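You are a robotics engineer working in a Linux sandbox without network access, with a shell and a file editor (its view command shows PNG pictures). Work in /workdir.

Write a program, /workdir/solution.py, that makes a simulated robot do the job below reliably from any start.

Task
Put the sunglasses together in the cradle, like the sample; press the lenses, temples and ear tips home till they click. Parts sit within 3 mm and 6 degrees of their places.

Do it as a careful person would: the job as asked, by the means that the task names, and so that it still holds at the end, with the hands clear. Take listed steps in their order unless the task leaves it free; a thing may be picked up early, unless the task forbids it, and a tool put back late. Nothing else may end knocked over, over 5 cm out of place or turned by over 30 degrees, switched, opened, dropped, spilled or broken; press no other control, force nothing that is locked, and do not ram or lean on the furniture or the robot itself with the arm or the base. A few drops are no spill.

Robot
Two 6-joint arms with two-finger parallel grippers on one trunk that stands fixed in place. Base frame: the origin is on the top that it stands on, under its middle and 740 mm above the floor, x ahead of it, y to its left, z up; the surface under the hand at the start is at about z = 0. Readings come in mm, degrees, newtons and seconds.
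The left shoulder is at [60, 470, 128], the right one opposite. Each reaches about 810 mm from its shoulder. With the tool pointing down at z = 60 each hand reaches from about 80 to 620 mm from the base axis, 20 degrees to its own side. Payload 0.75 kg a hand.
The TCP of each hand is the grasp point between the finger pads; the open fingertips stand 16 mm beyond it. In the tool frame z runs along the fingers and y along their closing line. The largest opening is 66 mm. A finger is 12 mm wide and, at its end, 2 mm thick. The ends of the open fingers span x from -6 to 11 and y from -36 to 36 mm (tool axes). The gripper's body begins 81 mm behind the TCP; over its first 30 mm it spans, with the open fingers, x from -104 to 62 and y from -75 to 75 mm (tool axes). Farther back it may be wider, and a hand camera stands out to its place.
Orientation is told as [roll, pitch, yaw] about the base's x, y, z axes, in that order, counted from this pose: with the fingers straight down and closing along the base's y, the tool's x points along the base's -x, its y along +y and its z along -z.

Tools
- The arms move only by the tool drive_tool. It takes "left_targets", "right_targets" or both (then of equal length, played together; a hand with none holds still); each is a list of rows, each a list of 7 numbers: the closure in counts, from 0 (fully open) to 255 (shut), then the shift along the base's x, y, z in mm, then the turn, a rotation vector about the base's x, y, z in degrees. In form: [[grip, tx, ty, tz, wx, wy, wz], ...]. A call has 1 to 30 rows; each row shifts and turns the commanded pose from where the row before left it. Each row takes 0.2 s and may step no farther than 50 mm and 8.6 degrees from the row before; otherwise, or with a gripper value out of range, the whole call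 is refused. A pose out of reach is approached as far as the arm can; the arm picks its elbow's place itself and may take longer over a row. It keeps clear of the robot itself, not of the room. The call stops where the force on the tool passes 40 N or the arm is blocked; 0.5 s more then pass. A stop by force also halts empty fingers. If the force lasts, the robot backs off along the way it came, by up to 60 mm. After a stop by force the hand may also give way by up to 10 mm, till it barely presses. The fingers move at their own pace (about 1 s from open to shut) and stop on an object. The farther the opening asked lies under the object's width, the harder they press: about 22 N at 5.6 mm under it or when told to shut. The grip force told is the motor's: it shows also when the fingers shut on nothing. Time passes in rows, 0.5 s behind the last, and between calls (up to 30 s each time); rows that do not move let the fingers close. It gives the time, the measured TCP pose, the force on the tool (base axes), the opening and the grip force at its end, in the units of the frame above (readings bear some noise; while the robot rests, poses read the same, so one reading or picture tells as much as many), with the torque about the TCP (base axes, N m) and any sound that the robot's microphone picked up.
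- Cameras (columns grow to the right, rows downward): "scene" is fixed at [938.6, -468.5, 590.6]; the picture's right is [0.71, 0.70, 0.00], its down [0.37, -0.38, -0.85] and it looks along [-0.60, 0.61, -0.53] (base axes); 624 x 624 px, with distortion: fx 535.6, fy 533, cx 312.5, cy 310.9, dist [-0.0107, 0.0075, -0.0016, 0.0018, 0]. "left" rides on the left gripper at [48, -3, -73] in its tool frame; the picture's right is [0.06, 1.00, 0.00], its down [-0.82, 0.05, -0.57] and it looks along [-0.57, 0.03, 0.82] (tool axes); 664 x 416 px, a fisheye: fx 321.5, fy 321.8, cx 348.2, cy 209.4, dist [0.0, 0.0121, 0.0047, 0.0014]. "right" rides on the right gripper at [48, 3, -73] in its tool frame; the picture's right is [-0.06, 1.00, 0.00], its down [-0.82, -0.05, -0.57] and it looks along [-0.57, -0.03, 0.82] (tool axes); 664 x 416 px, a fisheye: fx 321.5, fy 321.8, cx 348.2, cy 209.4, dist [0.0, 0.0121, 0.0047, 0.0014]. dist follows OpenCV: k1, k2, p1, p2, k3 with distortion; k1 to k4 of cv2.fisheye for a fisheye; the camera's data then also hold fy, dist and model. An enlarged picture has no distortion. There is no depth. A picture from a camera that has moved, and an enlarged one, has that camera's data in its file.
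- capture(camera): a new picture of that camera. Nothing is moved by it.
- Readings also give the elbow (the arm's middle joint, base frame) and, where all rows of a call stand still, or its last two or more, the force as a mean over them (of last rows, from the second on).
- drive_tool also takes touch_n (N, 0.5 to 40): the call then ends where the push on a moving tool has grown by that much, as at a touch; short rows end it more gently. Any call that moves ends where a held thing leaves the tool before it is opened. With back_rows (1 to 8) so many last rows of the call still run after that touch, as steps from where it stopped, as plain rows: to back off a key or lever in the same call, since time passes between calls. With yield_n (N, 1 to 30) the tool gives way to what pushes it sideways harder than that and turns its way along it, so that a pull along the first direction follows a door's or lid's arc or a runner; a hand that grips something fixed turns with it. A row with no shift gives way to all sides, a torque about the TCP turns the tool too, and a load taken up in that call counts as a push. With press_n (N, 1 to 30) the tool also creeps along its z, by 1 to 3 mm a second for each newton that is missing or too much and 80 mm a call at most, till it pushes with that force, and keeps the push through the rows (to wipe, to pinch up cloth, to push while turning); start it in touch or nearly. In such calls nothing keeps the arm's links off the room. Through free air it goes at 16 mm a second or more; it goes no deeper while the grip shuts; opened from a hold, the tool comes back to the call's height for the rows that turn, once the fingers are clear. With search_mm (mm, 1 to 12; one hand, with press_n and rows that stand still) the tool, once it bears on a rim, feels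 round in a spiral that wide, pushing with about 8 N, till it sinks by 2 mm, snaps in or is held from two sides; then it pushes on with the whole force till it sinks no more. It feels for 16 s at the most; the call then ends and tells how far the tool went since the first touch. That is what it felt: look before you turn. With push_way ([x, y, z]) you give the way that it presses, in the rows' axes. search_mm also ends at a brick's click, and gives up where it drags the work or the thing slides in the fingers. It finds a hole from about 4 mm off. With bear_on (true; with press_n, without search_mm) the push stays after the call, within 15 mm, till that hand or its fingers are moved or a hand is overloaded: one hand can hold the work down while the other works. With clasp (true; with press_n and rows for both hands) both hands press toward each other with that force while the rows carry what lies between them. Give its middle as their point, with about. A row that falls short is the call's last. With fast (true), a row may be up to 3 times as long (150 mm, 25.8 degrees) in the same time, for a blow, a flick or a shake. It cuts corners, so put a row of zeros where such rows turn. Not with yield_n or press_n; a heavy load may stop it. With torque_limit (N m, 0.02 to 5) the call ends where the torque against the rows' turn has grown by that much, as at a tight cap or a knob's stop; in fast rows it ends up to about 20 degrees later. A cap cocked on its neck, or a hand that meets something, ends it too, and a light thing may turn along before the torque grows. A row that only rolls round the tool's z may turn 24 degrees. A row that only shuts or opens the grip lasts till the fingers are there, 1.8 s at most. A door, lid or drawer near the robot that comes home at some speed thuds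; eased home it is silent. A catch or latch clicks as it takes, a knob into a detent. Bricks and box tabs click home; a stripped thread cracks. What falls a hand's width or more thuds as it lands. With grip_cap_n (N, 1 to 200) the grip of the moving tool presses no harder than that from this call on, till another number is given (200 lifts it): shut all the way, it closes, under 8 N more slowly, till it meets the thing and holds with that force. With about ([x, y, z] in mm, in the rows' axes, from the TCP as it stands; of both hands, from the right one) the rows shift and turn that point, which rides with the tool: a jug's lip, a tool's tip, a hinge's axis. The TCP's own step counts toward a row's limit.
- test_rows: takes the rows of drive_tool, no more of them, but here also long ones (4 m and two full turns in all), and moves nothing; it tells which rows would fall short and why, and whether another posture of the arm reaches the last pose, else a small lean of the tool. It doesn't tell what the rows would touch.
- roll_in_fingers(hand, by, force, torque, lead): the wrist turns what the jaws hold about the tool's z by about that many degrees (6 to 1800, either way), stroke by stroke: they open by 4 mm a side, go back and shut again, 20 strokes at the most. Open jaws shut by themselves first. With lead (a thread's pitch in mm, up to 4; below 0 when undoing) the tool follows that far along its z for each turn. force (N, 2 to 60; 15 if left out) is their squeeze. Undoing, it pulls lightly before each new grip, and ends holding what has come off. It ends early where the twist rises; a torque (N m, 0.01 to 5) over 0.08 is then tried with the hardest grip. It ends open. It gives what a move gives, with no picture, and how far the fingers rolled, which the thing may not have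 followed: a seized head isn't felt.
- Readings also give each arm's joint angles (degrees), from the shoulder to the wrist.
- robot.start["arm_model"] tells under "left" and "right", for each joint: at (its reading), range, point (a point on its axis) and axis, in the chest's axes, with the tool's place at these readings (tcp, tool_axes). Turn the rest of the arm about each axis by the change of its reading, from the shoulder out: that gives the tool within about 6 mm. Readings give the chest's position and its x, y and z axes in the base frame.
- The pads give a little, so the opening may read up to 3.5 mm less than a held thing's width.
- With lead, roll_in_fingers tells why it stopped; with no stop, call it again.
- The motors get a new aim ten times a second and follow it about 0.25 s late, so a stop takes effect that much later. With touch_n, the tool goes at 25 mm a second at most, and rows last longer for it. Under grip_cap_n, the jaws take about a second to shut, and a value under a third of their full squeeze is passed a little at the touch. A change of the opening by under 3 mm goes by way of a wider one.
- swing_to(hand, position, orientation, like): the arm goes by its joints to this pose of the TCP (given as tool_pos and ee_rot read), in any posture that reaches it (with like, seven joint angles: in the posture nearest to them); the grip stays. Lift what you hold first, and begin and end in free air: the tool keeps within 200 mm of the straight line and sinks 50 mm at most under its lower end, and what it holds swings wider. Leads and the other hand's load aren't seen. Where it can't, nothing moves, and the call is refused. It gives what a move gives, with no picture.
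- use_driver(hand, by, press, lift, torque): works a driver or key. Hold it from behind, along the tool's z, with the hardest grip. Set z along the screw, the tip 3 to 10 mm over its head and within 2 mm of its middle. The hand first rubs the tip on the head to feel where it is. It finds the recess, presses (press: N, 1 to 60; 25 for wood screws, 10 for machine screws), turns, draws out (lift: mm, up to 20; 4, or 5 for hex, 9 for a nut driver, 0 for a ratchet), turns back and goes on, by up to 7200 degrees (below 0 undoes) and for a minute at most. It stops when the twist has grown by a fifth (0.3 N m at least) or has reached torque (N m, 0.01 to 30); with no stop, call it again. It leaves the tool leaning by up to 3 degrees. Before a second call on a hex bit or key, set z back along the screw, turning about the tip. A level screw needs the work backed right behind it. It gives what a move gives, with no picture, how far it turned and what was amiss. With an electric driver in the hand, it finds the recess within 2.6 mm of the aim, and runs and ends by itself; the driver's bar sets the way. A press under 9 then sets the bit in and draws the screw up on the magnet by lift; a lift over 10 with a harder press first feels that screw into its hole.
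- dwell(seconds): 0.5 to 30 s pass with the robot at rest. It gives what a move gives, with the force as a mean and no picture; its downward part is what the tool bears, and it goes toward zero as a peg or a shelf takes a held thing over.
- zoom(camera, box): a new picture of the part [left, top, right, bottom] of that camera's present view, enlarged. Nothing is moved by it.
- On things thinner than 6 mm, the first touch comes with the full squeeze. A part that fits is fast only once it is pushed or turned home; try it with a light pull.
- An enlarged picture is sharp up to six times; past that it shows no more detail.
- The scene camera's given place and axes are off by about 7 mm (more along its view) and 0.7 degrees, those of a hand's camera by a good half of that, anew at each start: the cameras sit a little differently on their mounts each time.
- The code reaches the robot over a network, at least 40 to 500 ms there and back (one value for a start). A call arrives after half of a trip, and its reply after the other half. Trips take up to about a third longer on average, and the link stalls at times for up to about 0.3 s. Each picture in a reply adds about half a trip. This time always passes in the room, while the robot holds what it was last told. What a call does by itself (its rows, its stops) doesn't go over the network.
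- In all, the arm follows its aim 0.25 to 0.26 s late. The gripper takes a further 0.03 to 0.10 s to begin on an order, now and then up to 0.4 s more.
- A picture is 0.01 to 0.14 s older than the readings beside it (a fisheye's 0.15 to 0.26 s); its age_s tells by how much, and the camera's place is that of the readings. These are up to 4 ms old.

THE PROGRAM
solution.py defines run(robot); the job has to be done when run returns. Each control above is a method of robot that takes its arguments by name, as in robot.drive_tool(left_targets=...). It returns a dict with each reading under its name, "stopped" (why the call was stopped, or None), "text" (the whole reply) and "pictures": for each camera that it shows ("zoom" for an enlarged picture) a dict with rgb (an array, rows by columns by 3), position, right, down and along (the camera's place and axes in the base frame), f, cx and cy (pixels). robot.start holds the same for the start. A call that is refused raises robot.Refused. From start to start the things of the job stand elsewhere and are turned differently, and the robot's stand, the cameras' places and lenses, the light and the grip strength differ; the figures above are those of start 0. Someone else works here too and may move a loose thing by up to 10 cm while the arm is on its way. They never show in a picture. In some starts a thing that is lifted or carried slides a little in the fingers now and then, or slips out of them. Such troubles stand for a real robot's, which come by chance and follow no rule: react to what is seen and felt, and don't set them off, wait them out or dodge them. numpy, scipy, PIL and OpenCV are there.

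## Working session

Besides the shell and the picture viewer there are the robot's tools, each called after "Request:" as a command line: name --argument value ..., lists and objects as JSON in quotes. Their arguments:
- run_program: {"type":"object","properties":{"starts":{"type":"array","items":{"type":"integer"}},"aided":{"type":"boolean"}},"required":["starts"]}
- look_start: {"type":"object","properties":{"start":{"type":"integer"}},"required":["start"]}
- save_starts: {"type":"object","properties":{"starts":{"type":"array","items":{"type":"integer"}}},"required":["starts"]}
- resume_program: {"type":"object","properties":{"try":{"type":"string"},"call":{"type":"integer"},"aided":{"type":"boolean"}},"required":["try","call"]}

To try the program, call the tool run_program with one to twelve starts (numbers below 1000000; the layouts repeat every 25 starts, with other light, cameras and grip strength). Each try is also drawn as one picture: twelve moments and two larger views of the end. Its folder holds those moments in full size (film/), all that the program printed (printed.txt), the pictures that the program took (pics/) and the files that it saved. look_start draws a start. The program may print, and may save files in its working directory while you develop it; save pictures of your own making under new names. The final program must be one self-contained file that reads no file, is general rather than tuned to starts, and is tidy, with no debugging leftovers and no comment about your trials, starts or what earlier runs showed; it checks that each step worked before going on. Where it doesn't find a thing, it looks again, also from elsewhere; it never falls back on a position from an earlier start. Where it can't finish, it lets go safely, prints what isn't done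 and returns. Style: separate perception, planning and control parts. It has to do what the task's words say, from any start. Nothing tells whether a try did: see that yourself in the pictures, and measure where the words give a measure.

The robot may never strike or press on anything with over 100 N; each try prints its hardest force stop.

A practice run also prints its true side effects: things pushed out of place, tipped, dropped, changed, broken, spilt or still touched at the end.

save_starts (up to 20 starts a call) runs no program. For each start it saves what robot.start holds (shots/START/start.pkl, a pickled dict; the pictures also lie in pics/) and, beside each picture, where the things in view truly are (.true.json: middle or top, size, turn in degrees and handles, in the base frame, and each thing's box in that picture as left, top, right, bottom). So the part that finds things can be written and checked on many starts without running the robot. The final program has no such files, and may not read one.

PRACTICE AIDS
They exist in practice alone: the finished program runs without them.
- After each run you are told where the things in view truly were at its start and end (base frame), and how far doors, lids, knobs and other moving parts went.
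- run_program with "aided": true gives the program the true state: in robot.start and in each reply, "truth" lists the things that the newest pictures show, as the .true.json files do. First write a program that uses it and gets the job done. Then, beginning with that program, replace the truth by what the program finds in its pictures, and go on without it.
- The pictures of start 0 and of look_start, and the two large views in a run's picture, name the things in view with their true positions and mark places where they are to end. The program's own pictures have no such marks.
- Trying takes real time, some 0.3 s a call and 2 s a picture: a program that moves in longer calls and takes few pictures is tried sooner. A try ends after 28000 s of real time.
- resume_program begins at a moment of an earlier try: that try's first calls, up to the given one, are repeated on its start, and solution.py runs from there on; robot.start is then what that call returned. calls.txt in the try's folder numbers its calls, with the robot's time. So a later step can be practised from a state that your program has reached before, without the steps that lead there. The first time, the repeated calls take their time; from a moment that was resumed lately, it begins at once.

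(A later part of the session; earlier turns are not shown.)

```bash
cd /workdir && cat src/m_job.py
```

```text
# ======================================================================================
# Control: the job.
# ======================================================================================

class Changed(Trouble):
    """Things are no longer as the plan took them to be."""


class GiveUp(Exception):
    """The job cannot be finished."""


class Job:
    """Mounts the parts one by one, and tries again where a step has not worked."""

    TRIES = 45
    MOST_TWIST = 3 * DEG
    KINDS = ["frame", "lens", "temple", "ear tip"]
    SURVEY = [(280, 330), (400, 90), (270, 190), (160, 130), (150, 280), (0, 240)]
    SECOND_SURVEY = [(380, 400), (400, 200), (300, 40), (180, 30), (80, 180), (-40, 330), (-60, 160)]
    FEELING = [(0, 0), (0, 0), (0, 1.3), (0, -1.3), (0.9, 0), (-0.9, 0), (0, 2.6), (0, -2.6)]

    def __init__(self, robot):
        self.world = World(robot.start)
        self.eyes = Eyes(robot, self.world)
        self.arms = {side: Arm(robot, self.world, side) for side in SIDES}
        self.mounted, self.lost, self.failed = [], [], []
        self.stuck = self.latched_before = self.pops_before = 0

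    def run(self):
        try:
            self.prepare()
            for _ in range(self.TRIES):
                with contextlib.suppress(Changed):
                    if len(self.mounted) < len(PARTS):
                        self.step()
        except (Trouble, GiveUp) as trouble:
            print(f"Stopped: {trouble}.")
        for arm in self.arms.values():
            with contextlib.suppress(Trouble):
                self.empty_hand(arm)
                arm.park()
        if len(self.mounted) < len(PARTS):
            print("Not mounted:", ", ".join(name for name in PARTS if name not in self.mounted))
        elif not self.all_clicked():
            print("All parts are in their seats, but one was not heard to click home.")

    def step(self):
        """Make one transfer of the part that comes next."""
        for arm in self.arms.values():
            self.note_slip(arm)
        while self.lost:
            self.find_again(self.lost.pop())
        names = [name for name in PARTS if name not in self.mounted]
        kind = min((PARTS[name].kind for name in names), key=self.KINDS.index)
        held = [name for name in names if self.world.parents[name] in SIDES]
        name = (held or easiest_order(self.world, [name for name in names if PARTS[name].kind == kind]))[0]
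        if not held:
            self.visit(self.nearer_side(name), name)
        planner = Planner(self.world, name, self.failed)
        transfer = planner.next_transfer() if PARTS[name].kind == kind else planner.put_down()
        if held and transfer is None:
            self.let_go(self.arms[self.world.parents[name]])
        elif transfer is None:
            self.stuck += 1
            if self.stuck > 2:
                raise GiveUp(f"no arm can take the {name} to its seat")
            self.lost.append(name)
        elif self.attempt(self.move, transfer) and transfer.goal is PARTS[name].seat:
            self.mounted.append(name)
            self.finish([other for other in self.mounted[::-1] if PARTS[other].kind == kind])

    def finish(self, names):
        """Press mounted parts anew till all have clicked and none sits twisted."""
        for name in 3 * names:
            twisted = PARTS[name].kind == "ear tip" and abs(yaw_of(self.world.belief.poses[name])) > self.MOST_TWIST
            if twisted or not self.all_clicked():
                if transfer := Planner(self.world, name, self.failed).search([], [PARTS[name].seat]):
                    self.attempt(self.press_again, transfer)

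    def attempt(self, action, transfer):
        """Do something by a transfer and tell whether it has worked. If it has not, get the hand clear."""
        print('TRANSFER', transfer.name, transfer.side, round(transfer.grip.width, 1), round(np.arcsin(-transfer.grip.tool[2, 0]) / DEG), round(transfer.cost, 2), transfer.goal.parent, action.__name__)  # DEV
        self.latched_before, self.pops_before = self.world.latched, self.world.pops
        try:
            action(self.use(transfer.side), transfer)
            return True
        except Trouble as trouble:
            print(f"{transfer.name}: {trouble}")
            if self.clicked():
                self.world.put(transfer.name, transfer.goal.parent, transfer.goal.pose, spread(0.3, 0.7))
            elif not isinstance(trouble, Changed) or self.lost == [transfer.name]:
                place = self.world.locate(transfer.goal) if self.world.load(transfer.side) else self.world.pose(transfer.name)
                self.failed.append(place @ transfer.grip.tool)
            self.draw_back(self.arms[transfer.side], transfer)
            return self.clicked()

    def clicked(self):
        """Whether something has clicked home in the present attempt."""
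        return self.world.latched > self.latched_before

    def all_clicked(self, *more):
        """Whether the mounted parts, and some more, have been heard to click. The frame has no click."""
        return self.world.latched >= len({*self.mounted, *more} - {"frame"})

    def use(self, side):
        """An arm, with the other one out of its way."""
        self.arms[OTHER_SIDE[side]].park()
        return self.arms[side]

    def nearer_side(self, name):
        return SIDES[int(self.world.pose(name)[1, 3] < 0)]

    # Finding things.

    def prepare(self):
        """Find the things, and learn by them how the arms' readings err."""
        self.eyes.search("scene", ["sample"], 0.6)
        for arm in self.arms.values():
            arm.aim[1] -= 4 * DEG
            arm.anchor()
        for arm in self.arms.values():
            arm.park()
        for arm in self.arms.values():
            self.check_camera(arm)
        missing = [name for name in ("sample", "frame", "lens tray", "temple tray", "cradle") if name not in self.world.parents]
        missing = self.survey(missing, self.SURVEY, 0.7)
        if set(missing) - {"sample"}:
            missing = self.survey(missing, self.SECOND_SURVEY + self.SURVEY, 0.5)
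        if set(missing) - {"sample"}:
            raise GiveUp("not found: " + ", ".join(missing))
        for side in SIDES:
            with contextlib.suppress(Changed):
                self.visit(side, "cradle")
            if not missing and side == self.nearer_side("sample") and self.face(side, self.world.pose("sample")[:2, 3], 340):
                self.eyes.search(side, ["sample"], 0.6)
        self.arms[SIDES[-1]].park()
        for name in ("frame", "cradle"):
            self.eyes.look("scene", name)

    def check_camera(self, arm):
        """Look at the fingers, over another background if they do not show clearly."""
        seen = 0
        for x, y in self.SURVEY:
            for opening in (20, 50):
                arm.open_to(opening)
                seen += self.eyes.look_at_fingers(arm.side)
            if seen >= 2:
                break
            self.face(arm.side, (x, y * np.sign(arm.linkage.shoulder[1])), 340)
        arm.open_to(FULL_OPENING)

    def face(self, side, target, height, plumb=False):
        """Take a hand's camera over a point of the table. Tells whether it got there."""
        q = viewpoint(self.world, side, target, height, plumb)
        if q is not None:
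            with contextlib.suppress(Trouble):
                self.use(side).travel(q)
                if not self.world.load(side):
                    self.arms[side].open_to(FULL_OPENING)
                return True
        return False

    def survey(self, names, targets, least_score):
        """Look over each arm's half of the table. Tells which things are still missing."""
        for (side, way), (x, y) in itertools.product(zip(SIDES, (1, -1)), targets):
            if names and self.face(side, (x, y * way), 340):
                found = self.eyes.search(side, names, least_score)
                names = [name for name in names if name not in found]
        return names

    def seek(self, name, everywhere=False):
        """Look for a thing near its last place, and then everywhere if so told. Tells whether it was found."""
        last, side = self.world.pose(name)[:2, 3], self.nearer_side(name)
        sides = sorted((side, OTHER_SIDE[side]), key=lambda side: bool(self.world.load(side)))
        views = [(side, target) for side in sides for target in (last, *disc(*last, 90, 4))
                 if norm(target - self.world.linkages[side].shoulder[:2]) < 750]
        far = [np.array((x, y * way)) for x, y in self.SURVEY + self.SECOND_SURVEY for way in (1, -1) if everywhere]
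        views += [(SIDES[int(target[1] < 0)], target) for target in sorted(far, key=lambda target: norm(target - last))]
        for side, target in views:
            if self.face(side, target, 280) and self.eyes.search(side, [name], 0.55):
                side = self.nearer_side(name)
                if name in PARTS and self.face(side, self.world.middle(name)[:2], 170, plumb=True):
                    self.eyes.search(side, [name], 0.55)
                return True
        return False

    def find_again(self, name):
        """Look for a thing at its place, then for what it was on, and then for the thing by itself."""
        world, root = self.world, self.world.root(name)

        def in_place(least_support):
            side = self.nearer_side(name)
            if name == root or not self.face(side, world.pose(name)[:2, 3], 230):
                return False
            before = world.snapshot()
            seen = self.eyes.track(side, name) and max(self.eyes.look(eye, name).support for eye in (side, "scene")) > least_support
            if not seen:
                world.restore(before)
            return seen

        if not (in_place(0.75) or name != root and self.seek(root) and in_place(0.75)
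                or self.seek(name) or in_place(0.5) or self.seek(name, everywhere=True)):
            raise GiveUp(f"the {name} is not found")
        self.mounted = [other for other in self.mounted if world.parents[other] is not None]

    def visit(self, side, name):
        """Look at a thing from above if this arm does not know its place well; of things in one tray, at the clearest first."""
        world = self.world
        if self.eyes.unsureness(side, name) > 4 and self.face(side, world.pose(name)[:2, 3], 230):
            for other in world.family("temple tray"):
                if world.parents[name] == "temple tray" and other != name and other.endswith("ear tip"):
                    self.eyes.look(side, other)
            self.see(side, name)

    def see(self, side, name, points=None, margin=10.0):
        if not self.eyes.track(side, name, points, margin):
            self.lost.append(name)
            raise Changed(f"the {name} is not seen where it was")

    # Handling parts.

    def move(self, arm, transfer):
        """Take a part to a transfer's goal, and press it home if that is its seat."""
        world, name, seat = self.world, transfer.name, PARTS[transfer.name].seat
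        if not world.load(arm.side):
            self.approach(arm, transfer)
            self.lift(arm, transfer)
        if not any(self.lower(arm, transfer, offset) for offset in self.FEELING):
            raise Trouble("it does not go into its place")
        if transfer.goal is not seat:
            self.release(arm, transfer, spread(1.5, 3))
        elif PARTS[name].kind in ("frame", "lens"):
            self.release(arm, transfer, spread((1.2, 1.2, 0.3), (0.5, 0.5, 2)))
        if transfer.goal is seat and name != "frame":
            self.press_home(arm, transfer)
            return
        arm.glide(backed(arm.tool, transfer.grip.retreat))
        self.see(arm.side, name)
        if transfer.goal is seat and norm(difference(world.belief.poses[name], seat.pose) / spread((3, 3, 1.5), (2, 1.2, 5))) > 1:
            raise Trouble("it does not lie flat between the pegs")

    def press_again(self, arm, transfer):
        self.approach(arm, transfer)
        self.press_home(arm, transfer)

    def draw_back(self, arm, transfer):
        """Get a hand clear after a trouble, with the part if it still holds it."""
        world, grip = self.world, transfer.grip
        near = norm(difference(arm.tool, world.pose(transfer.name) @ grip.tool)[:3])
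        with contextlib.suppress(Trouble):
            arm.relax()
        self.note_slip(arm)
        with contextlib.suppress(Trouble):
            if not world.load(arm.side):
                arm.open_to(max(world.openings[arm.side], grip.width + 10))
                arm.glide(backed(arm.tool, max(grip.retreat - near, 5)))
        with contextlib.suppress(Trouble):
            arm.glide(shifted(arm.tool, Z * 30), 5)

    def note_slip(self, arm):
        if self.world.load(arm.side) and self.world.openings[arm.side] < 2:
            self.lose(self.world.load(arm.side))

    def lose(self, name):
        """A part that has left the fingers is taken to be in the place below them, or else on the table."""
        world, spot = self.world, self.world.pose(name)[:3, 3]
        world.lay(name, shifted(resting_poses(name)[0], spot * (1, 1, 0)))
        for place in (PARTS[name].seat, PARTS[name].store):
            if place and norm((spot - world.locate(place)[:3, 3]) / (8, 8, 70)) < 1:
                world.put(name, place.parent, place.pose, spread((1, 1, 3), 2))
        self.lost.append(name)

    def empty_hand(self, arm):
        world = self.world
        for _ in range(3):
            if transfer := world.load(arm.side) and Planner(world, world.load(arm.side), self.failed).put_down():
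                self.attempt(self.move, transfer)
        if world.load(arm.side):
            self.let_go(arm)

    def let_go(self, arm):
        """Open a hand just above a free place of the table, for a part that cannot be set down in any planned way."""
        world, name = self.world, self.world.load(arm.side)
        places = Planner(world, name).free_places(resting_poses(name))
        targets = sorted((place.pose[:2, 3] for place in places), key=lambda target: norm(target - arm.linkage.shoulder[:2]))
        if not any(self.face(arm.side, target, 200) for target in targets):
            arm.park()
        for _ in range(5):
            arm.glide(shifted(arm.tool, -Z * max(Room(world, arm.side).gap(arm.joints) - 4, 0)))
        arm.open_to(FULL_OPENING)
        self.lose(name)
        arm.glide(shifted(arm.tool, Z * 60))

    def widest(self, arm, transfer, q):
        """How far to open round a part, so that some room is left behind the fingers."""
        room, width = Room(self.world, arm.side, transfer.name, other_arm=False), transfer.grip.width
        gaps = {slack: min(3, *(room.gaps(q, width + share * slack)[0] for share in (1, 1.5))) for slack in (17, 13, 9, 6)}
        return width + next(slack for slack, gap in gaps.items() if gap > max(gaps.values()) - 0.7)

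    def approach(self, arm, transfer):
        """Bring the open fingers round a part."""
        name, side, grip = transfer.name, arm.side, transfer.grip

        def grasp():
            return self.world.pose(name) @ grip.tool

        self.visit(side, name)
        arm.open_to(self.widest(arm, transfer, arm.posture(grasp())))
        arm.travel(arm.posture(backed(grasp(), grip.retreat)))
        self.see(side, name, margin=20)
        arm.glide(backed(grasp(), grip.retreat - 12))
        arm.glide(backed(grasp(), 14))
        self.see(side, name)
        arm.settle(carry(backed(grasp(), 5), FINGERTIP), FINGERTIP, (1.5, 1.5, 2.5))
        arm.settle(carry(grasp(), FINGERTIP), FINGERTIP, (1.8, 1.8, 0.9))

    def lift(self, arm, transfer):
        world, name, side = self.world, transfer.name, arm.side
        spot, opening = carry(world.pose(name) @ transfer.grip.tool, FINGERTIP), world.openings[side]
        arm.open_to(0)
        print('   crept', (carry(arm.tool, FINGERTIP) - spot).round(1))  # DEV
        # The arm creeps while the fingers shut, and a lens has little height to spare.
        if PARTS[name].kind == "lens" and abs(carry(arm.tool, FINGERTIP)[2] - spot[2]) > 1.2:
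            arm.open_to(opening)
            arm.settle(spot, FINGERTIP, (2.5, 2.5, 0.7))
            arm.open_to(0)
        print('   width', world.openings[side])  # DEV
        if not -4 < world.openings[side] - transfer.grip.width < 2.5:
            raise Trouble("the fingers missed it")
        world.attach(name, side)
        give = spread((0.3, 1, 0.2), (2, 0.7, 2)) if PARTS[name].kind == "temple" else spread((0.7, 1.5, 0.4), (2, 2, 4))
        world.belief.loosen(name, give, transfer.grip.tool @ pose(None, FINGERTIP))
        arm.glide(shifted(arm.tool, Z * (transfer.origin.depth + 25)), 5)
        before = world.snapshot()
        if self.eyes.look(side, name).support < 0.68:
            world.restore(before)
            self.see_load(arm, transfer)

    def above(self, transfer, height):
        """The tool's pose with its load at a height over the goal."""
        return shifted(self.world.locate(transfer.goal), Z * height) @ inverse(self.world.belief.poses[transfer.name])

    def see_load(self, arm, transfer):
        if self.world.openings[arm.side] < 2:
            raise Changed("it has slipped out of the fingers")
        near = [name for name in ("frame", "left temple", "right temple") if self.world.parents[name] in ("cradle", "frame")
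                and norm(difference(self.world.pose(name), arm.tool)[:2]) < 100]
        if not self.eyes.look_at_load(arm.side, near):
            arm.glide(shifted(arm.tool, Z * 40))
            if not self.eyes.look_at_load(arm.side, near):
                self.let_go(arm)
                raise Changed("it is not seen how it lies in the fingers")
        if norm(difference(inverse(self.world.belief.poses[transfer.name]), transfer.grip.tool) / spread(5, 7)) > 1:
            raise Changed("it has slid in the fingers")

    def see_goal(self, arm, transfer, see):
        if transfer.goal.parent == "cradle":
            see(arm.side, "cradle", margin=5)
        elif transfer.goal.parent in PARTS:
            see(arm.side, transfer.goal.parent, self.world.locate(transfer.goal)[None, :3, 3], 45)
        elif transfer.goal.parent == "temple tray":
            self.eyes.look(arm.side, "temple tray")

    def lower(self, arm, transfer, offset):
        """Bring a held part over its place and lower it into it. Where it lands on the rim, lift it again."""
        world, goal = self.world, transfer.goal
        arm.travel(arm.posture(self.above(transfer, goal.depth + 35)))
        self.see_load(arm, transfer)
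        self.see_goal(arm, transfer, self.see)
        arm.glide(self.above(transfer, goal.depth + 9))
        self.see_goal(arm, transfer, self.eyes.track)
        engaged, play = max(goal.depth - 3, 2.5), 4.0
        if goal.parent == "frame" and PARTS[transfer.name].kind == "lens":
            # A lens goes into its rim only till the fingertips rest on that.
            tips = carry(inverse(world.belief.poses[transfer.name]), FINGERTIP + np.outer((-1, 1), X) * FINGERTIP_HALF_WIDTH)
            engaged, play = max(engaged, goal.depth + 0.8 - tips[:, 2].min()), 1.1
        nose, spot = world.belief.poses[transfer.name][:3, 3], carry(world.locate(goal), (*offset, 0))
        for _ in range(3):
            arm.settle(spot + Z * (goal.depth + 2.5), nose, (0.6, 0.6, 1.6))
            for deeper in (0, 1.5, 3, 5):
                arm.nudge(spot + Z * (min(engaged, goal.depth - 1) - 1.5 - deeper) - carry(arm.tool, nose), nose, may_touch=True)
                miss = carry(arm.tool, nose) - spot
                print('   lower', offset, miss.round(2))  # DEV
                strayed = norm(miss[:2]) > 1 and deeper == 0 and miss[2] > goal.depth - 2
                if miss[2] < engaged or strayed or self.clicked():
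                    break
            # A temple that has popped out would come along with an ear tip that is lifted from it.
            if miss[2] < engaged and norm(miss[:2]) < play or self.clicked() or world.pops > self.pops_before:
                return True
            for rise in (3, 4, 6):
                if carry(arm.tool, nose)[2] < spot[2] + goal.depth + 1:
                    arm.nudge(Z * (spot[2] + goal.depth + rise - carry(arm.tool, nose)[2]), nose, may_touch=True)
            if not strayed:
                break
        self.unsettle()
        arm.glide(self.above(transfer, goal.depth + 35))
        return False

    def unsettle(self):
        """The cradle and the frame in it may have been pushed a little."""
        self.world.belief.loosen("cradle", spread((0.3, 0.3, 0), (0, 0, 0.15)))
        if self.world.parents["frame"] == "cradle":
            self.world.belief.loosen("frame", spread((0.6, 0.6, 0.05), (0.1, 0.05, 0.5)))

    def release(self, arm, transfer, doubt):
        arm.open_to(self.widest(arm, transfer, arm.joints), relaxing=True)
        self.world.put(transfer.name, transfer.goal.parent, transfer.goal.pose, doubt)
        self.unsettle()

    # Pressing parts home.

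    def press_home(self, arm, transfer):
        lens = PARTS[transfer.name].kind == "lens"
        (self.press_lens if lens else self.press_gripped)(arm, transfer)
        with contextlib.suppress(Trouble):
            arm.glide(backed(arm.tool, transfer.grip.retreat))
            if PARTS[transfer.name].kind == "ear tip":
                # An ear tip may roll between the fingers, and so turn on its pin.
                self.world.belief.loosen(transfer.name, spread(0, (0, 0, 8)))
                self.eyes.look("scene", transfer.name)
            self.see(arm.side, "frame" if lens else transfer.name)

    def press(self, arm, name, spot, point):
        """Push harder and harder till all has clicked. Tells whether the part has clicked, or at least gone all the way."""
        for force in (2, 4, 7, 10, 14):
            arm.push(spot, point, force)
            miss = carry(arm.tool, point) - spot
            print('   press', force, miss.round(2))  # DEV
            astray = miss[2] < -2.5 or norm(miss[:2]) > 5
            if astray and not self.clicked():
                raise Trouble("the push misses its seat")
            if astray or self.all_clicked(name) and (miss[2] < 1.3 or force > 4):
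                break
        return self.clicked() or miss[2] < 0.7

    def press_gripped(self, arm, transfer):
        """Press a part in the fingers and let go while pressing. If it pops out then, grip and press it anew."""
        world, name, spot = self.world, transfer.name, self.world.locate(transfer.goal)[:3, 3]
        for _ in range(3):
            nose = carry(inverse(arm.tool), world.pose(name)[:3, 3])
            arm.open_to(0)
            twist = difference(world.locate(transfer.goal), world.pose(name))[5]
            if abs(twist) > self.MOST_TWIST / 2 and PARTS[name].kind == "ear tip":
                arm.push(spot, nose, 4)
                arm.push(spot, nose, 4, twist)
            # An ear tip that has not clicked stays on its pin: lifting it could draw the temple out.
            if not self.press(arm, name, spot, nose) and PARTS[name].kind == "temple" and world.load(arm.side):
                raise Trouble("it does not click")
            pops = world.pops
            self.release(arm, transfer, spread(0.3 if self.all_clicked(name) else (0.3, 0.3, 3), 0.7))
            if world.pops == pops:
                return
            with contextlib.suppress(Trouble):
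                arm.settle(spot, nose, (0.8, 0.8, 3))

    def press_lens(self, arm, transfer):
        """Press a lens that lies in its rim with the tips of the shut fingers."""
        spot = carry(self.world.pose(transfer.name), Z * LENS_THICKNESS)
        corner = FINGERTIP - X * FINGERTIP_HALF_WIDTH * np.tanh(20 * arm.tool[2, 0])
        arm.glide(shifted(arm.tool, Z * 16))
        arm.open_to(0)
        arm.settle(spot + Z * 5, corner, (2, 2, 2))
        clicked = self.press(arm, transfer.name, spot, corner)
        arm.relax()
        arm.glide(shifted(arm.tool, Z * 12))
        arm.open_to(FULL_OPENING - 10)
        if not clicked:
            raise Trouble("it does not click")


def run(robot):
    Job(robot).run()
```

```bash
cd /workdir && cat src/c_things.py src/d_search.py src/d_edges.py
```

```text
# ======================================================================================
# Models: the things of the job. In each, x runs to the glasses' right, y to the brow and z up.
# ======================================================================================

RIM_CORNERS = np.array([(49.67, 10.41), (19.74, 9.42), (28.93, -8.40), (45.10, -6.85)])
LENS_MIDDLE, LENS_THICKNESS = np.array([35.0, 1.0, 2.1]), 4.8
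LENS_TURNED_OVER = pose(turn(X * np.pi), Z * LENS_THICKNESS)
SOCKET, SOCKET_DEPTH = np.array([68.43, 11.26, 12.9]), 7.3
PIN_FOOT, PIN_LENGTH = np.array([-3.0, 0.0, 84.95]), 17.2
CRADLE_HEIGHT, SAMPLE_HEIGHT = 14.0, 30.0


def patch(outline, height, colour):
    return stack((outline, height - 0.02), (outline, height)), colour


def cradle_solids():
    def peg(x, y):
        return stack((disc(x, y, 2.95), 0), (disc(x, y, 2.95), 3.9), (disc(x, y, 1.23), 6.9)), BLACK

    printed = rounded(np.array([(49.7, 10.56), (19.73, 9.58), (28.96, -8.5), (45.13, -6.97)]), 11.73)
    halves = paired([peg(33.99, 27.69), peg(36.99, -25.39), peg(78.77, 11.3), patch(printed, 0.3, STROKE)])
    return halves + [peg(0, -7.19), (box((-95, 95), (-42, 42), (-CRADLE_HEIGHT, -0.3)), PLAIN)]


def frame_solids():
    outer, wall, ledge = (rounded(RIM_CORNERS, radius) for radius in (13.76, 10.7, 8.16))
    block = oblong(*SOCKET[:2], 6.38, 8.36, 1.8)
    nose_pad = carry(flat_pose(9.8, 0.74, 0, 0.47), box((-0.8, 0.8), (-5, 5), (4, 10.3)))
    half = ring(wall, outer, 0.2, 5, RED) + ring(ledge, wall, 0.2, LENS_MIDDLE[2], RED)
    half += [(stack((block, 0.2), (block, SOCKET[2] - 0.02)), RED), (nose_pad, RED),
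             patch(oblong(*SOCKET[:2], 2.46, 4.48), SOCKET[2], HOLLOW)]
    return paired(half) + [(box((-7.5, 7.5), (7, 13.5), (0.5, 5)), RED)]


def lens_solids():
    lower, upper = (rounded(RIM_CORNERS - LENS_MIDDLE[:2], radius) for radius in (9.3, 9.85))
    return [patch(lower, 0, GREEN), patch(upper, LENS_THICKNESS, GREEN), (stack((lower, 0), (upper, 1), (upper, LENS_THICKNESS - 0.02)), PLAIN)]


def temple_solids():
    knee, x = (oblong(0, 0, 2.49, 5.77), 41.4), PIN_FOOT[0]
    return [(stack((oblong(0, 0, 1, 3), 0.3), (oblong(0, 0, 2, 4), 1.6), (oblong(0, 0, 2, 4), SOCKET_DEPTH)), PLAIN),
            (stack((oblong(0, 0, 2.87, 6.8), SOCKET_DEPTH), knee), RED),
            (stack(knee, (oblong(x, 0, 2.36, 3.2), PIN_FOOT[2])), RED),
            (box((3.56, 3.58), (-4.06, 4.06), (11.16, 31.15)), GOLD),
            (stack((disc(0, 0, 1.85), 0), (disc(0, 0, 1.85), 15.1), (disc(0, 0, 0.92), PIN_LENGTH)) + PIN_FOOT, STEEL)]


def ear_tip_solids():
    path = np.array([(0, 0), (0, 26.8), (-0.32, 33.7), (-7.05, 46.2), (-17.03, 55.25)])
    runs = unit(np.diff(path, axis=0))
    headings = np.arctan2(*(np.vstack([runs[0], runs]) + np.vstack([runs, runs[-1]])).T)
    rings = [carry(pose(turn(-X * heading), (0, *spot)), stack((disc(0, 0, radius), 0)))
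             for spot, heading, radius in zip(path, headings, (5.01, 5.01, 4.81, 4.46, 4.01))]
    return [(np.vstack(pair), BLACK) for pair in zip(rings, rings[1:])]


def tray_solids():
    return ring(oblong(0, 0, 96, 101), oblong(0, 0, 100, 105), 0, 13, PLAIN) + [(box((-96, 96), (-101, 101), (0, 3.5)), PLAIN)]


@dataclass
class Grip:
    """A way to hold a shape: the tool's pose in it, its width there, and how much that way is disliked."""
    shape: Shape
    tool: np.ndarray
    width: float
    cost: float = 0.0

    def retreat(self):
        """How far back along the fingers the hand is clear of the part."""
        points = carry(inverse(self.tool), self.shape.cloud)
        return next(way for way in range(45, 300, 5) if JAWS.distances(points + Z * way).min() > 22)

    def clean(self):
        """Whether the hand meets the part at the fingertips alone."""
        points, width = carry(inverse(self.tool), self.shape.cloud), round(self.width)
        passing = np.vstack([points + Z * way for way in range(15, self.retreat, 10)])
        return (HAND_BODY.distances(points).min() > 8 and fingers(width + 2).distances(points).min() > -0.3
                and fingers(min(width + 15, 66)).distances(passing).min() > 3.5)


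def pinches(shape, spot, headings, leans, width, cost=0.0, short=0.0):
    """Grips with the fingertips' lowest corner at a spot, or short of it. The tool leans about its closing line;
    leans gives the step, the most that is still easy, and the most at all, in degrees."""
    grips, (step, easy, most), tall = [], leans, shape.points[:, 2].max() > 30
    for heading, flip, lean in itertools.product(headings, (0, 180), np.arange(-most, most + 1, step)):
        rotation = turn(Z * (heading + flip) * DEG) @ turn(Y * lean * DEG) @ TOOL_DOWN
        position = spot + Z * FINGERTIP_HALF_WIDTH * abs(rotation[2, 0]) - rotation @ (FINGERTIP + Z * short)
        # Seen end on, a tall part shows little of itself and hides its seat.
        end_on = tall * max(1 - abs(lean - CAMERA_SLANT) / 21, 0)
        grips.append(Grip(shape, pose(rotation, position), width, cost + (lean / easy) ** 2 + max(lean, 0) / 100 + 4 * end_on))
    return grips


@dataclass
class Place:
    """A pose in a parent. A part goes down into it and first meets it depth above."""
    parent: str | None
    pose: np.ndarray
    depth: float


@dataclass
class Part:
    """A part goes from its store, a place in a tray, to its seat. It has some play in both."""
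    kind: str
    shape: Shape
    grips: list
    play: np.ndarray
    seat: Place
    store: Place | None = None

    @property
    def tall(self):
        return self.kind in ("temple", "ear tip")


def frame_part():
    shape, grips = Shape(frame_solids()), []
    for way in (-1, 1):
        grips += pinches(shape, (69.5 * way, SOCKET[1], 4), [0], (7.5, 45, 45), 16.7)
        grips += pinches(shape, (SOCKET[0] * way, SOCKET[1], 8), [90], (6, 36, 36), 12.8, 1.2)
    return Part("frame", shape, grips, spread(1, 2), Place("cradle", pose(), 6.9))


def sided_parts(side, way):
    lens, temple, tip = (Shape(solids if way > 0 else mirrored(solids))
                         for solids in (lens_solids(), temple_solids(), ear_tip_solids()))

    def place(parent, spot, depth):
        return Place(parent, pose(None, np.multiply(spot, (way, 1, 1))), depth)

    grips = pinches(lens, (1.0 * way, 0.1, 2.0), [3.6 * way], (4, 24, 24), 37.2)
    for first, last in (RIM_CORNERS[[(0, 2), (1, 3)], :] - LENS_MIDDLE[:2]) * (way, 1):
        heading = np.arctan2(first[0] - last[0], last[1] - first[1]) / DEG
        grips += pinches(lens, np.r_[(first + last) / 2, 2.0], [heading], (4, 24, 24), norm(last - first) + 19.7, 1.2)
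    for grip in pinches(lens, (1.0 * way, -0.1, 1.2), [-3.6 * way], (4, 48, 48), 37.2):
        if abs(grip.tool[2, 0]) > 0.5:
            grips.append(replace(grip, tool=LENS_TURNED_OVER @ grip.tool))
    yield Part("lens", lens, grips, spread((2, 2, 1), 3), place("frame", LENS_MIDDLE, 2.9), place("lens tray", (-44, -44.3, 16), 0))

    grips = []
    for height, cost in ((18, 0), (32, 0.5), (48, 1.2)):
        grips += pinches(temple, Z * height, [90], (5, 60, 60), 5.5, cost)
        grips += pinches(temple, Z * height, [0], (5, 60, 90), 14 - height / 15, cost + 0.5, short=1.0)
    yield Part("temple", temple, grips, spread((0.4, 0.4, 1), 4), place("frame", SOCKET - Z * SOCKET_DEPTH, SOCKET_DEPTH),
               place("temple tray", (40, 44.6, 11), 7))

    grips = []
    for height, cost in ((10, 0), (21, 0.7)):
        grips += pinches(tip, Z * height, range(15, 180, 15), (9, 65, 54), 10, cost)
        grips += pinches(tip, Z * height, [0], (5, 65, 90), 10, cost, short=-2.0)
    for grip in grips:
        # Seen from its side, the hook does not show how it is turned in the fingers.
        grip.cost += 3 * unit(tip.centres[2] - carry(grip.tool, HAND_CAMERA))[0] ** 8
    yield Part("ear tip", tip, grips, spread((0.3, 0.3, 2), (1, 1, 15)), place(side + " temple", PIN_FOOT, PIN_LENGTH),
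               place("temple tray", (40, -40.6, 12), 16))


def assembled(name):
    """A part's pose in the finished glasses."""
    return assembled(PARTS[name].seat.parent) @ PARTS[name].seat.pose if name in PARTS else pose()


def sample_solids():
    solids = [solid for name, part in PARTS.items() for solid in moved(assembled(name), part.shape.solids)]
    stand = box((-90, 90), (-45, 45), (-SAMPLE_HEIGHT, -0.3))
    return [(corners, PLAIN if colour == GREEN else colour) for corners, colour in solids] + [(stand, PLAIN)]


PARTS = {"frame": frame_part()} | {f"{side} {part.kind}": part for side, way in zip(SIDES, (-1, 1))
                                   for part in sided_parts(side, way)}
SHAPES = {name: part.shape for name, part in PARTS.items()} | {
    "cradle": Shape(cradle_solids()),
    "sample": Shape(sample_solids()),
    "lens tray": Shape(tray_solids() + paired([(box((30, 38), (13, 73), (3.5, 16)), PLAIN),
                                               (stack((disc(44, -44, 12), 3.5), (disc(44, -44, 12), 15.5)), PLAIN)])),
    "temple tray": Shape(tray_solids() + [(box((-70, 70), (30, 60), (3.5, 18)), PLAIN)]
                         + paired([(stack((disc(40, -40.6, 8), 3.5), (disc(40, -40.6, 8), 11.7)), PLAIN),
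                                   (stack((disc(40, -40.6, 1.8), 11.7), (disc(40, -40.6, 1.8), 28)), PLAIN),
                                   patch(oblong(40, 44.6, 2.46, 4.48), 18.3, HOLLOW)]))}
# The gap between a lens and its rim shows no clear edge, so it is taken as a piece of the frame.
LENS_GAP = [(stack(*((rounded(RIM_CORNERS, 10.9), height) for height in (0.2, 5))), RED)]
LENS_GAPS = {"left lens": Shape(mirrored(LENS_GAP)), "right lens": Shape(LENS_GAP)}
REDDISH, DARK, CLEAR = range(3)


def list_marks():
    """For each thing, groups of points that look reddish, dark or clear from afar."""
    def rims(radius):
        points = stack((rounded(RIM_CORNERS, radius, 2), 5))
        return np.vstack([points, points * (-1, 1, 1)])

    def around(points, radius):
        return (points[:, None] + stack((disc(0, 0, radius, 4), 0))).reshape(-1, 3)

    pegs = SHAPES["cradle"].centres[SHAPES["cradle"].colours == BLACK]
    stem, hook = np.outer(np.linspace(12, 80, 5), Z), np.vstack([5 * Z, SHAPES["left ear tip"].centres])
    stems, hooks = (np.vstack([carry(assembled(f"{side} {kind}"), points) for side in SIDES])
                    for kind, points in (("temple", stem[1:]), ("ear tip", hook)))
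    marks = {"cradle": [(DARK, pegs), (CLEAR, around(pegs, 8))], "frame": [(REDDISH, rims(11)), (CLEAR, rims(0))],
             "sample": [(REDDISH, rims(12)), (DARK, rims(2)), (REDDISH, stems), (DARK, hooks)]}
    for side, way in zip(SIDES, (-1, 1)):
        inner, outer = ((rims(radius)[:8] - LENS_MIDDLE * (1, 1, 0)) * (way, 1, 1) for radius in (7, 15))
        marks[side + " lens"] = [(DARK, np.vstack([inner, inner * (0.3, 0.3, 1)])), (CLEAR, outer)]
        marks[side + " temple"] = [(REDDISH, stem), (CLEAR, around(stem[::2], 14))]
        marks[side + " ear tip"] = [(DARK, hook), (CLEAR, around(hook[::2], 12))]
    return marks


def resting_poses(name):
    """The ways in which a thing may lie by itself at the origin."""
    if name in PARTS and PARTS[name].tall:
        height = SHAPES[name].points[:, 0].max() if PARTS[name].kind == "ear tip" else 3.8
        return [pose(turn(Y * way * np.pi / 2), (-35 * way, 0, height)) for way in (1, -1)]
    if name.endswith("lens"):
        return [pose(), LENS_TURNED_OVER]
    return [pose(None, Z * {"cradle": CRADLE_HEIGHT, "sample": SAMPLE_HEIGHT}.get(name, 0))]


MARKS = list_marks()


class TableView:
    """A wide picture laid out as seen from above, in which to look for things by their marks."""

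    CORNER, CELL, ROWS, COLUMNS, BORDER = np.array([-330, -600]), 3.0, 320, 400, 36

    def __init__(self, picture, eye, hidden, known):
        self.picture, self.eye, self.layers = picture, eye, {}
        rgb = cv2.GaussianBlur(picture.rgb, (0, 0), 0.7)
        level, redness = np.log(rgb[..., 1] + 12), strength_of(np.array(RED), rgb)
        ground = cv2.morphologyEx(level, cv2.MORPH_CLOSE, np.ones((int(60 * picture.focal[0] / eye[2, 3]) | 1,) * 2))
        dim = np.clip((ground - level - 0.4) / 0.4, 0, 1)
        reddish = np.clip((redness - np.median(redness) - 0.1) / 0.2, 0, 1) * (ground - level > 0.15)
        clear = (1 - np.maximum(dim, reddish)) * (level > np.percentile(level, 70) - 1)
        maps = np.dstack([reddish * (1 - known), dim * (1 - reddish) * (1 - known), np.maximum(clear, known)])
        self.maps = cv2.dilate(maps * (1 - hidden[..., None]), np.ones((3, 3)))

    def layer(self, level):
        """The maps for points at one height, made tolerant by a few mm."""
        if level not in self.layers:
            cells = np.dstack(np.broadcast_arrays(*np.indices((self.ROWS, self.COLUMNS)), level))
            points = cells * self.CELL + np.r_[self.CORNER, 0]
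            pixels = self.picture.project(carry(inverse(self.eye), points)).astype(np.float32)
            maps = cv2.remap(self.maps, pixels, None, cv2.INTER_LINEAR)
            for share in (0.9, 0.7):
                maps = np.maximum(maps, share * cv2.dilate(maps, cv2.getStructuringElement(cv2.MORPH_CROSS, (3, 3))))
            self.layers[level] = [np.pad(maps[..., kind], self.BORDER) for kind in (REDDISH, DARK, CLEAR)]
        return self.layers[level]

    def candidates(self, marks, count=16):
        """Scores and poses on the table at which these marks match, the best first."""
        yaws, peaks = np.arange(0, 360, 6) * DEG, []
        for yaw in yaws:
            score = 1.0
            for kind, points in marks:
                cells = np.round(points @ turn(Z * yaw).T / self.CELL + (self.BORDER, self.BORDER, 0)).astype(int)
                score = score * sum(self.layer(z)[kind][x:x + self.ROWS, y:y + self.COLUMNS] for x, y, z in cells) / len(cells)
            for _ in range(3):
                spot = np.unravel_index(score.argmax(), score.shape)
                peaks.append((score[spot] ** (2 / len(marks)), flat_pose(*(self.CORNER + np.array(spot) * self.CELL), 0, yaw)))
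                cv2.circle(score, (int(spot[1]), int(spot[0])), 12, 0, -1)
        best = []
        for score, place in sorted(peaks, key=lambda peak: -peak[0]):
            if len(best) < count and all(norm(difference(place, other) / spread(25, 17)) > 1 for _, other in best):
                best.append((score, place))
        return best


# ======================================================================================
# Perception: fitting a shape's outline to a picture.
# ======================================================================================

class Picture:
    """A camera picture with its lens model."""

    def __init__(self, data):
        self.rgb = np.ascontiguousarray(data["rgb"], np.float32)
        self.focal = np.array([data["f"], data.get("fy", data["f"])], float)
        self.centre = np.array([data["cx"], data["cy"]], float)
        self.model = data.get("model", "pinhole")
        self.dist = np.array(data.get("dist", np.zeros(5)), float)
        self.told_pose = pose(Rotation.from_matrix(np.c_[data["right"], data["down"], data["along"]]).as_matrix(),
                              data["position"])
        self.size = np.array(self.rgb.shape[1::-1])

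    def project(self, points):
        """Pixels of points in the camera's frame."""
        flat = points[..., :2] / np.maximum(points[..., 2:], 1e-3)
        square = (flat ** 2).sum(-1, keepdims=True)
        k = self.dist
        if self.model == "fisheye":
            radius = np.sqrt(square) + 1e-9
            angle = np.arctan(radius)
            flat = flat * angle / radius * np.polyval([k[3], k[2], k[1], k[0], 1], angle ** 2)
        elif self.model == "radial":
            skew = np.array([k[3], k[2]])
            flat = flat * (np.polyval([k[4], k[1], k[0], 1], square) + 2 * (flat @ skew)[..., None]) + square * skew
        return flat * self.focal + self.centre

    def holds(self, pixels, margin=0):
        return ((pixels >= margin) & (pixels <= self.size - 1 - margin)).all(-1)

    def cover(self, placed, margin):
        """A mask of the coloured solids of (shape, pose in the camera) pairs, some pixels wider than they are."""
        mask = np.zeros(self.size[::-1], np.float32)
        for corners, colour in (solid for shape, where in placed for solid in moved(where, shape.solids)):
            if colour not in (PLAIN, STROKE) and corners[:, 2].min() > 0:
                pixels = self.project(np.linspace(corners[:, None], corners, 6).reshape(-1, 3)).clip(-1e4, 1e4)
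                cv2.fillConvexPoly(mask, cv2.convexHull(pixels.astype(np.int32)), 1)
        return cv2.dilate(mask, np.ones((2 * margin + 1,) * 2))

    def colours(self, pixels):
        return cv2.remap(self.rgb, pixels.astype(np.float32), None, cv2.INTER_LINEAR, borderMode=cv2.BORDER_REPLICATE)


def strength_of(colour, rgb):
    """A level that is higher on a colour than round it, in any light."""
    red, green, blue = np.moveaxis(np.log(rgb + 12), -1, 0)
    redness = red + 0.6 * blue - 1.6 * green
    return np.select([colour == RED, colour == GOLD, colour == GREEN], [redness, -redness, -redness - 0.3 * red],
                     -np.maximum(red, np.maximum(green, blue)))


class Outline:
    """Points on the outline of one of the (shape, pose in the camera) pairs, where a picture should show it."""

    def __init__(self, picture, placed, spacing=5.0):
        shape, where = placed[0]
        ends = carry(where, shape.points)[shape.edge_ends]
        sides = shape.edge_sides @ where[:3, :3].T
        facing = -np.einsum("esc,ec->es", sides, unit(ends.mean(1)))
        lengths = np.linalg.norm(unit(ends[:, 1]) - unit(ends[:, 0]), axis=1) * picture.focal[0]
        breadths = (facing * shape.side_areas).max(1) * picture.focal[0] ** 2 / (ends[:, 0] ** 2).sum(1) / (lengths + 1e-9)
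        # At a grazing angle a glossy face mirrors the room and pales; of a narrow one, the wrong edge would be taken.
        glossy = np.isin(shape.colours[shape.edge_owners], (RED, GOLD))
        pale = glossy & (facing.max(1) < 0.42)
        contour = ((facing > 0.15 * glossy[:, None]).sum(1) == 1) & (~pale | (breadths > 14))
        # A lens's rim mirrors the room, too, so only its nearer face shows.
        far = (shape.centres - shape.centres.mean(0)) @ inverse(where)[:3, 3] < 0
        lengths *= contour & ~((shape.colours == PLAIN) | (shape.colours == GREEN) & far)[shape.edge_owners]
        marks = np.arange(spacing / 2, lengths.sum() - 1e-6, spacing)
        edge = np.searchsorted(np.cumsum(lengths), marks)
        share = ((np.cumsum(lengths)[edge] - marks) / lengths[edge])[:, None]
        points = ends[edge, 0] * (1 - share) + ends[edge, 1] * share
        inside = (points[:, 2] > 10) & picture.holds(picture.project(points), 6)
        edge, share, points = edge[inside], share[inside], points[inside]

        along = unit(ends[edge, 1] - ends[edge, 0])
        outward = unit(np.cross(along, points))
        flip = np.sign((outward * sides[edge].sum(1)).sum(1))[:, None]
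        owner, depth = shape.edge_owners[edge], np.linalg.norm(points, axis=1)
        rays = unit(unit(points) + np.array([-2, 0.5, 4])[:, None, None] * outward * flip / picture.focal[0])
        nearest, colour = self._first_hits(placed, rays.reshape(-1, 3), np.tile(owner, 3))
        nearest, colour = nearest.reshape(3, -1), colour.reshape(3, -1)
        alike = (colour == shape.colours[owner]) | ((colour == HOLLOW) & (shape.colours[owner] == RED))
        free = nearest > depth * (1 - 15 / max(picture.focal[0], 1200)) - 0.5
        keep = (free[0] | alike[0]) & free[1:].all(0) & ~alike[1:].any(0)
        self.points = carry(inverse(where), points[keep])
        self.tangents = (along * flip)[keep] @ where[:3, :3]
        self.colours = shape.colours[owner[keep]]
        self.faint = np.isin(self.colours, (STEEL, GOLD)) | pale[edge[keep]]
        self.ends, self.share = shape.edge_ends[edge[keep]], share[keep]  # DEV

    @staticmethod
    def _first_hits(placed, rays, owners):
        nearest, colours = np.full(len(rays), np.inf), np.full(len(rays), PLAIN)
        for number, (shape, where) in enumerate(placed):
            ray, solid, depth = shape.hits(inverse(where)[:3, 3], rays @ where[:3, :3])
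            depth = np.where((solid == owners[ray]) & (number == 0), np.nan, depth)
            np.fmin.at(nearest, ray, depth)
            first = depth == nearest[ray]
            colours[ray[first]] = shape.colours[solid[first]]
        return nearest, colours

    def seen(self, picture, where):
        """The points' pixels, their outward normals, and how far each of the six motions moves them along these."""
        points = carry(where, self.points)
        pixels = picture.project(points)
        slopes = (picture.project(points + 0.01 * where[:3, :3].T[:, None]) - pixels) / 0.01
        normals = unit(np.einsum("anp,na->np", slopes, self.tangents)[:, ::-1] * (1, -1))
        shifts = np.einsum("anp,np->na", slopes, normals)
        return pixels, normals, np.c_[shifts, np.cross(self.points, shifts)]


def find_edges(picture, spots, normals, colours, reach):
    """How far along each normal the picture shows an edge of that colour, and whether it shows one."""
    span = int(np.ceil(reach.max())) + 6
    steps = np.arange(-span, span + 1)
    track = spots[:, None] + steps[None, :, None] * normals[:, None]
    aside = (normals[:, ::-1] * [1, -1])[:, None]
    rgb = sum(picture.colours(track + aside * step) for step in (-1.3, 0, 1.3)) / 3
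    kind = colours[:, None]
    level = strength_of(kind, rgb)
    step_height = cv2.filter2D(level, -1, np.array([[0.2, 0.4, 0.4, 0, -0.4, -0.4, -0.2]]))
    stroke_depth = np.minimum(level - np.roll(level, 4, 1), level - np.roll(level, -4, 1))
    strength = np.where(kind == STROKE, 1.5 * stroke_depth, np.where(kind == STEEL, np.abs(step_height), step_height))
    peak = (strength >= np.roll(strength, 1, 1)) & (strength >= np.roll(strength, -1, 1))
    near = steps / (reach[:, None] + 1)
    score = np.tanh(strength / 0.45) * (1 - 0.5 * near ** 2) * (np.abs(near) <= 1) * peak
    best, rows = score.argmax(1).clip(5, 2 * span - 5), np.arange(len(spots))
    found = (score[rows, best] > 0) & (strength[rows, best] > 0.16)

    window = rgb[rows[:, None], best[:, None] + np.arange(-5, 6)]
    contrast = window[:, 1:3].mean(1) - window[:, 8:10].mean(1)
    slope = np.maximum(np.einsum("nsc,nc->ns", window[:, 1:-2] - window[:, 2:-1], contrast), 0)
    slope = np.maximum(slope - 0.25 * slope.max(1, keepdims=True), 0)
    fine = slope @ np.arange(-3.5, 4) / (slope.sum(1) + 1e-9)
    grey = window.mean(2)
    dip = np.maximum(np.minimum(grey[:, :1], grey[:, -1:]) - grey, 0) ** 2
    fine = np.where(colours == STROKE, dip @ np.arange(-5, 6) / (dip.sum(1) + 1e-9), fine)
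    return steps[best] + fine, found


def likely_shifts(picture, spots, normals, colours, reach, count=3):
    """The shifts of a whole outline, up to reach pixels, that best lay it on edges of its colours."""
    scale = max(1.0, reach / 40)
    span = int(reach / scale) + 1
    score = np.zeros((2 * span + 1,) * 2, np.float32)
    for colour in set(colours) - {STEEL}:
        rgb = cv2.erode(picture.rgb, np.ones((int(scale) | 1,) * 2)) if colour == STROKE else picture.rgb
        small = cv2.resize(rgb, None, fx=1 / scale, fy=1 / scale, interpolation=cv2.INTER_AREA)
        level = cv2.GaussianBlur(strength_of(np.array(colour), small), (0, 0), 0.9)
        level = np.pad(level, span + 1, mode="edge")
        down, right = np.gradient(level)
        bends = np.gradient(down)[0], *np.gradient(right)
        for (x, y), (nx, ny) in zip(((spots[colours == colour] + 0.5) / scale).astype(int) + 1, normals[colours == colour]):
            window = np.s_[y:y + 2 * span + 1, x:x + 2 * span + 1]
            if colour == STROKE:
                fall = -4 * (ny * ny * bends[0][window] + 2 * nx * ny * bends[1][window] + nx * nx * bends[2][window])
            else:
                fall = -nx * right[window] - ny * down[window] - np.abs(ny * right[window] - nx * down[window])
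            score += np.clip(fall / 0.12, 0, 1)
    steps = np.stack(np.meshgrid(*[np.arange(-span, span + 1)] * 2), -1)
    score *= 1 - 0.2 * (steps ** 2).sum(-1) / span ** 2
    peaks = (score == cv2.dilate(score, np.ones((7, 7)))) & (score >= 0.6 * score.max())
    return steps[peaks][np.argsort(-score[peaks])[:count]] * scale


class Fit:
    """A shape's pose in the camera as a picture shows it, found from a guess and that guess's covariance."""

    EDGE_NOISE, SWELLING, LEAST_SUPPORT = 1.5, 0.15, 0.5

    def __init__(self, picture, placed, covariance):
        self.picture, self.covariance = picture, covariance
        (self.shape, self.guess), self.others = placed[0], placed[1:]
        self.twist, self.information, self.support = np.zeros(6), np.zeros((6, 6)), 0.0
        self.outline = outline = Outline(picture, placed)
        self.in_view = len(outline.points) >= 12
        if not self.in_view:
            return
        pixels, normals, slopes = outline.seen(picture, self.guess)
        centre = outline.points.mean(0)
        spot = picture.project(carry(self.guess, centre))
        drift = np.array([picture.project(carry(nudged(self.guess, step), centre)) - spot for step in 1e-4 * np.eye(6)]).T / 1e-4
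        scatter = drift @ covariance @ drift.T
        reach = min(3 * np.sqrt(np.linalg.eigvalsh(scatter)[-1]), 280)
        gain = covariance @ drift.T @ np.linalg.inv(scatter + np.eye(2) * (2 + reach / 60) ** 2)
        doubt = covariance - gain @ drift @ covariance
        root = np.linalg.cholesky(doubt)
        _, sizes, ways = np.linalg.svd(slopes @ root / np.sqrt(len(slopes)), full_matrices=False)
        warps = np.outer((0, 1.7, -1.7) if sizes[0] > 1.5 else 0, root @ ways[0])
        for warp, shift in itertools.product(warps, likely_shifts(picture, pixels, normals, outline.colours, reach + 4)):
            twist, information, support = self._settle(outline, gain @ shift + warp, doubt)
            if support >= self.support + 0.05 * warp.any():
                self.twist, self.information, self.support = twist, information, support
            if support > 0.85:
                break

    @property
    def found(self):
        return self.in_view and self.support >= self.LEAST_SUPPORT

    @property
    def evidence(self):
        """Grows with the length of outline that is seen, and shrinks with the length that is missed."""
        return len(self.outline.points) * max(self.support - 0.4, 0)

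    @property
    def hints(self):
        """The share of the outline by which its faint pieces are rather seen than missed."""
        if not self.found:
            return 0.0
        pixels, normals, _ = self.outline.seen(self.picture, nudged(self.guess, self.twist))
        seen = find_edges(self.picture, pixels, normals, self.outline.colours, np.full(len(pixels), 2.0))[1]
        return np.mean(self.outline.faint * (2 * seen - 1))

    def polish(self, others):
        """Fit again, with the outline of the pose found among the other things' new poses.
        A pose that hides much of the outline is not trusted."""
        length = len(self.outline.points)
        self.outline = Outline(self.picture, [(self.shape, nudged(self.guess, self.twist))] + others)
        self.in_view = len(self.outline.points) >= 12
        if self.in_view:
            doubt = np.linalg.inv(np.linalg.inv(self.covariance) + self.information / 50)
            self.twist, self.information, self.support = self._settle(self.outline, self.twist, doubt)
            self.support *= min(1.8 * len(self.outline.points) / length, 1)

    def travel(self):
        """How far, in mm, the outline was seen to lie from the guess."""
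        slopes = self.outline.seen(self.picture, self.guess)[2]
        return np.abs(slopes @ self.twist / np.linalg.norm(slopes[:, :3], axis=1)).max()

    def _settle(self, outline, twist, doubt):
        prior = np.linalg.inv(self.covariance)
        pixels, normals, slopes = outline.seen(self.picture, nudged(self.guess, twist))
        reach = np.minimum(2.5 * np.sqrt(((slopes @ doubt) * slopes).sum(1)), 50) + 4
        while True:
            offsets, found = find_edges(self.picture, pixels, normals, outline.colours, reach)
            edges = pixels + normals * offsets[:, None]
            for strictness in (1.2, 2, 2.5):
                misses = ((edges - pixels) * normals).sum(1)
                weights = found / (1 + (strictness * misses / reach) ** 2) ** 2 / (self.EDGE_NOISE * reach / 3) ** 2
                # Blur and rounded edges make the whole outline seem a little fatter or thinner, which tells nothing.
                scales = np.linalg.norm(slopes[:, :3], axis=1)
                swelling = weights * scales / (weights @ scales ** 2 + self.SWELLING ** -2)
                gains = (slopes - np.outer(scales, swelling @ slopes)).T * weights
                information = gains @ slopes
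                twist = twist + np.linalg.solve(information + prior, gains @ misses - prior @ twist)
                pixels, normals, slopes = outline.seen(self.picture, nudged(self.guess, twist))
            if reach.max() <= 3:
                misses = ((edges - pixels) * normals).sum(1)
                misses -= scales * np.clip(swelling @ misses, -self.SWELLING, self.SWELLING)
                agree = found & (np.abs(misses) < 0.8 + 0.15 * scales)
                expected = self.picture.holds(pixels, 3) & (agree | ~outline.faint)
                return twist, information, agree.sum() / max(expected.sum(), 0.6 * len(agree))
            reach = np.maximum(reach * 0.65, 3)
```

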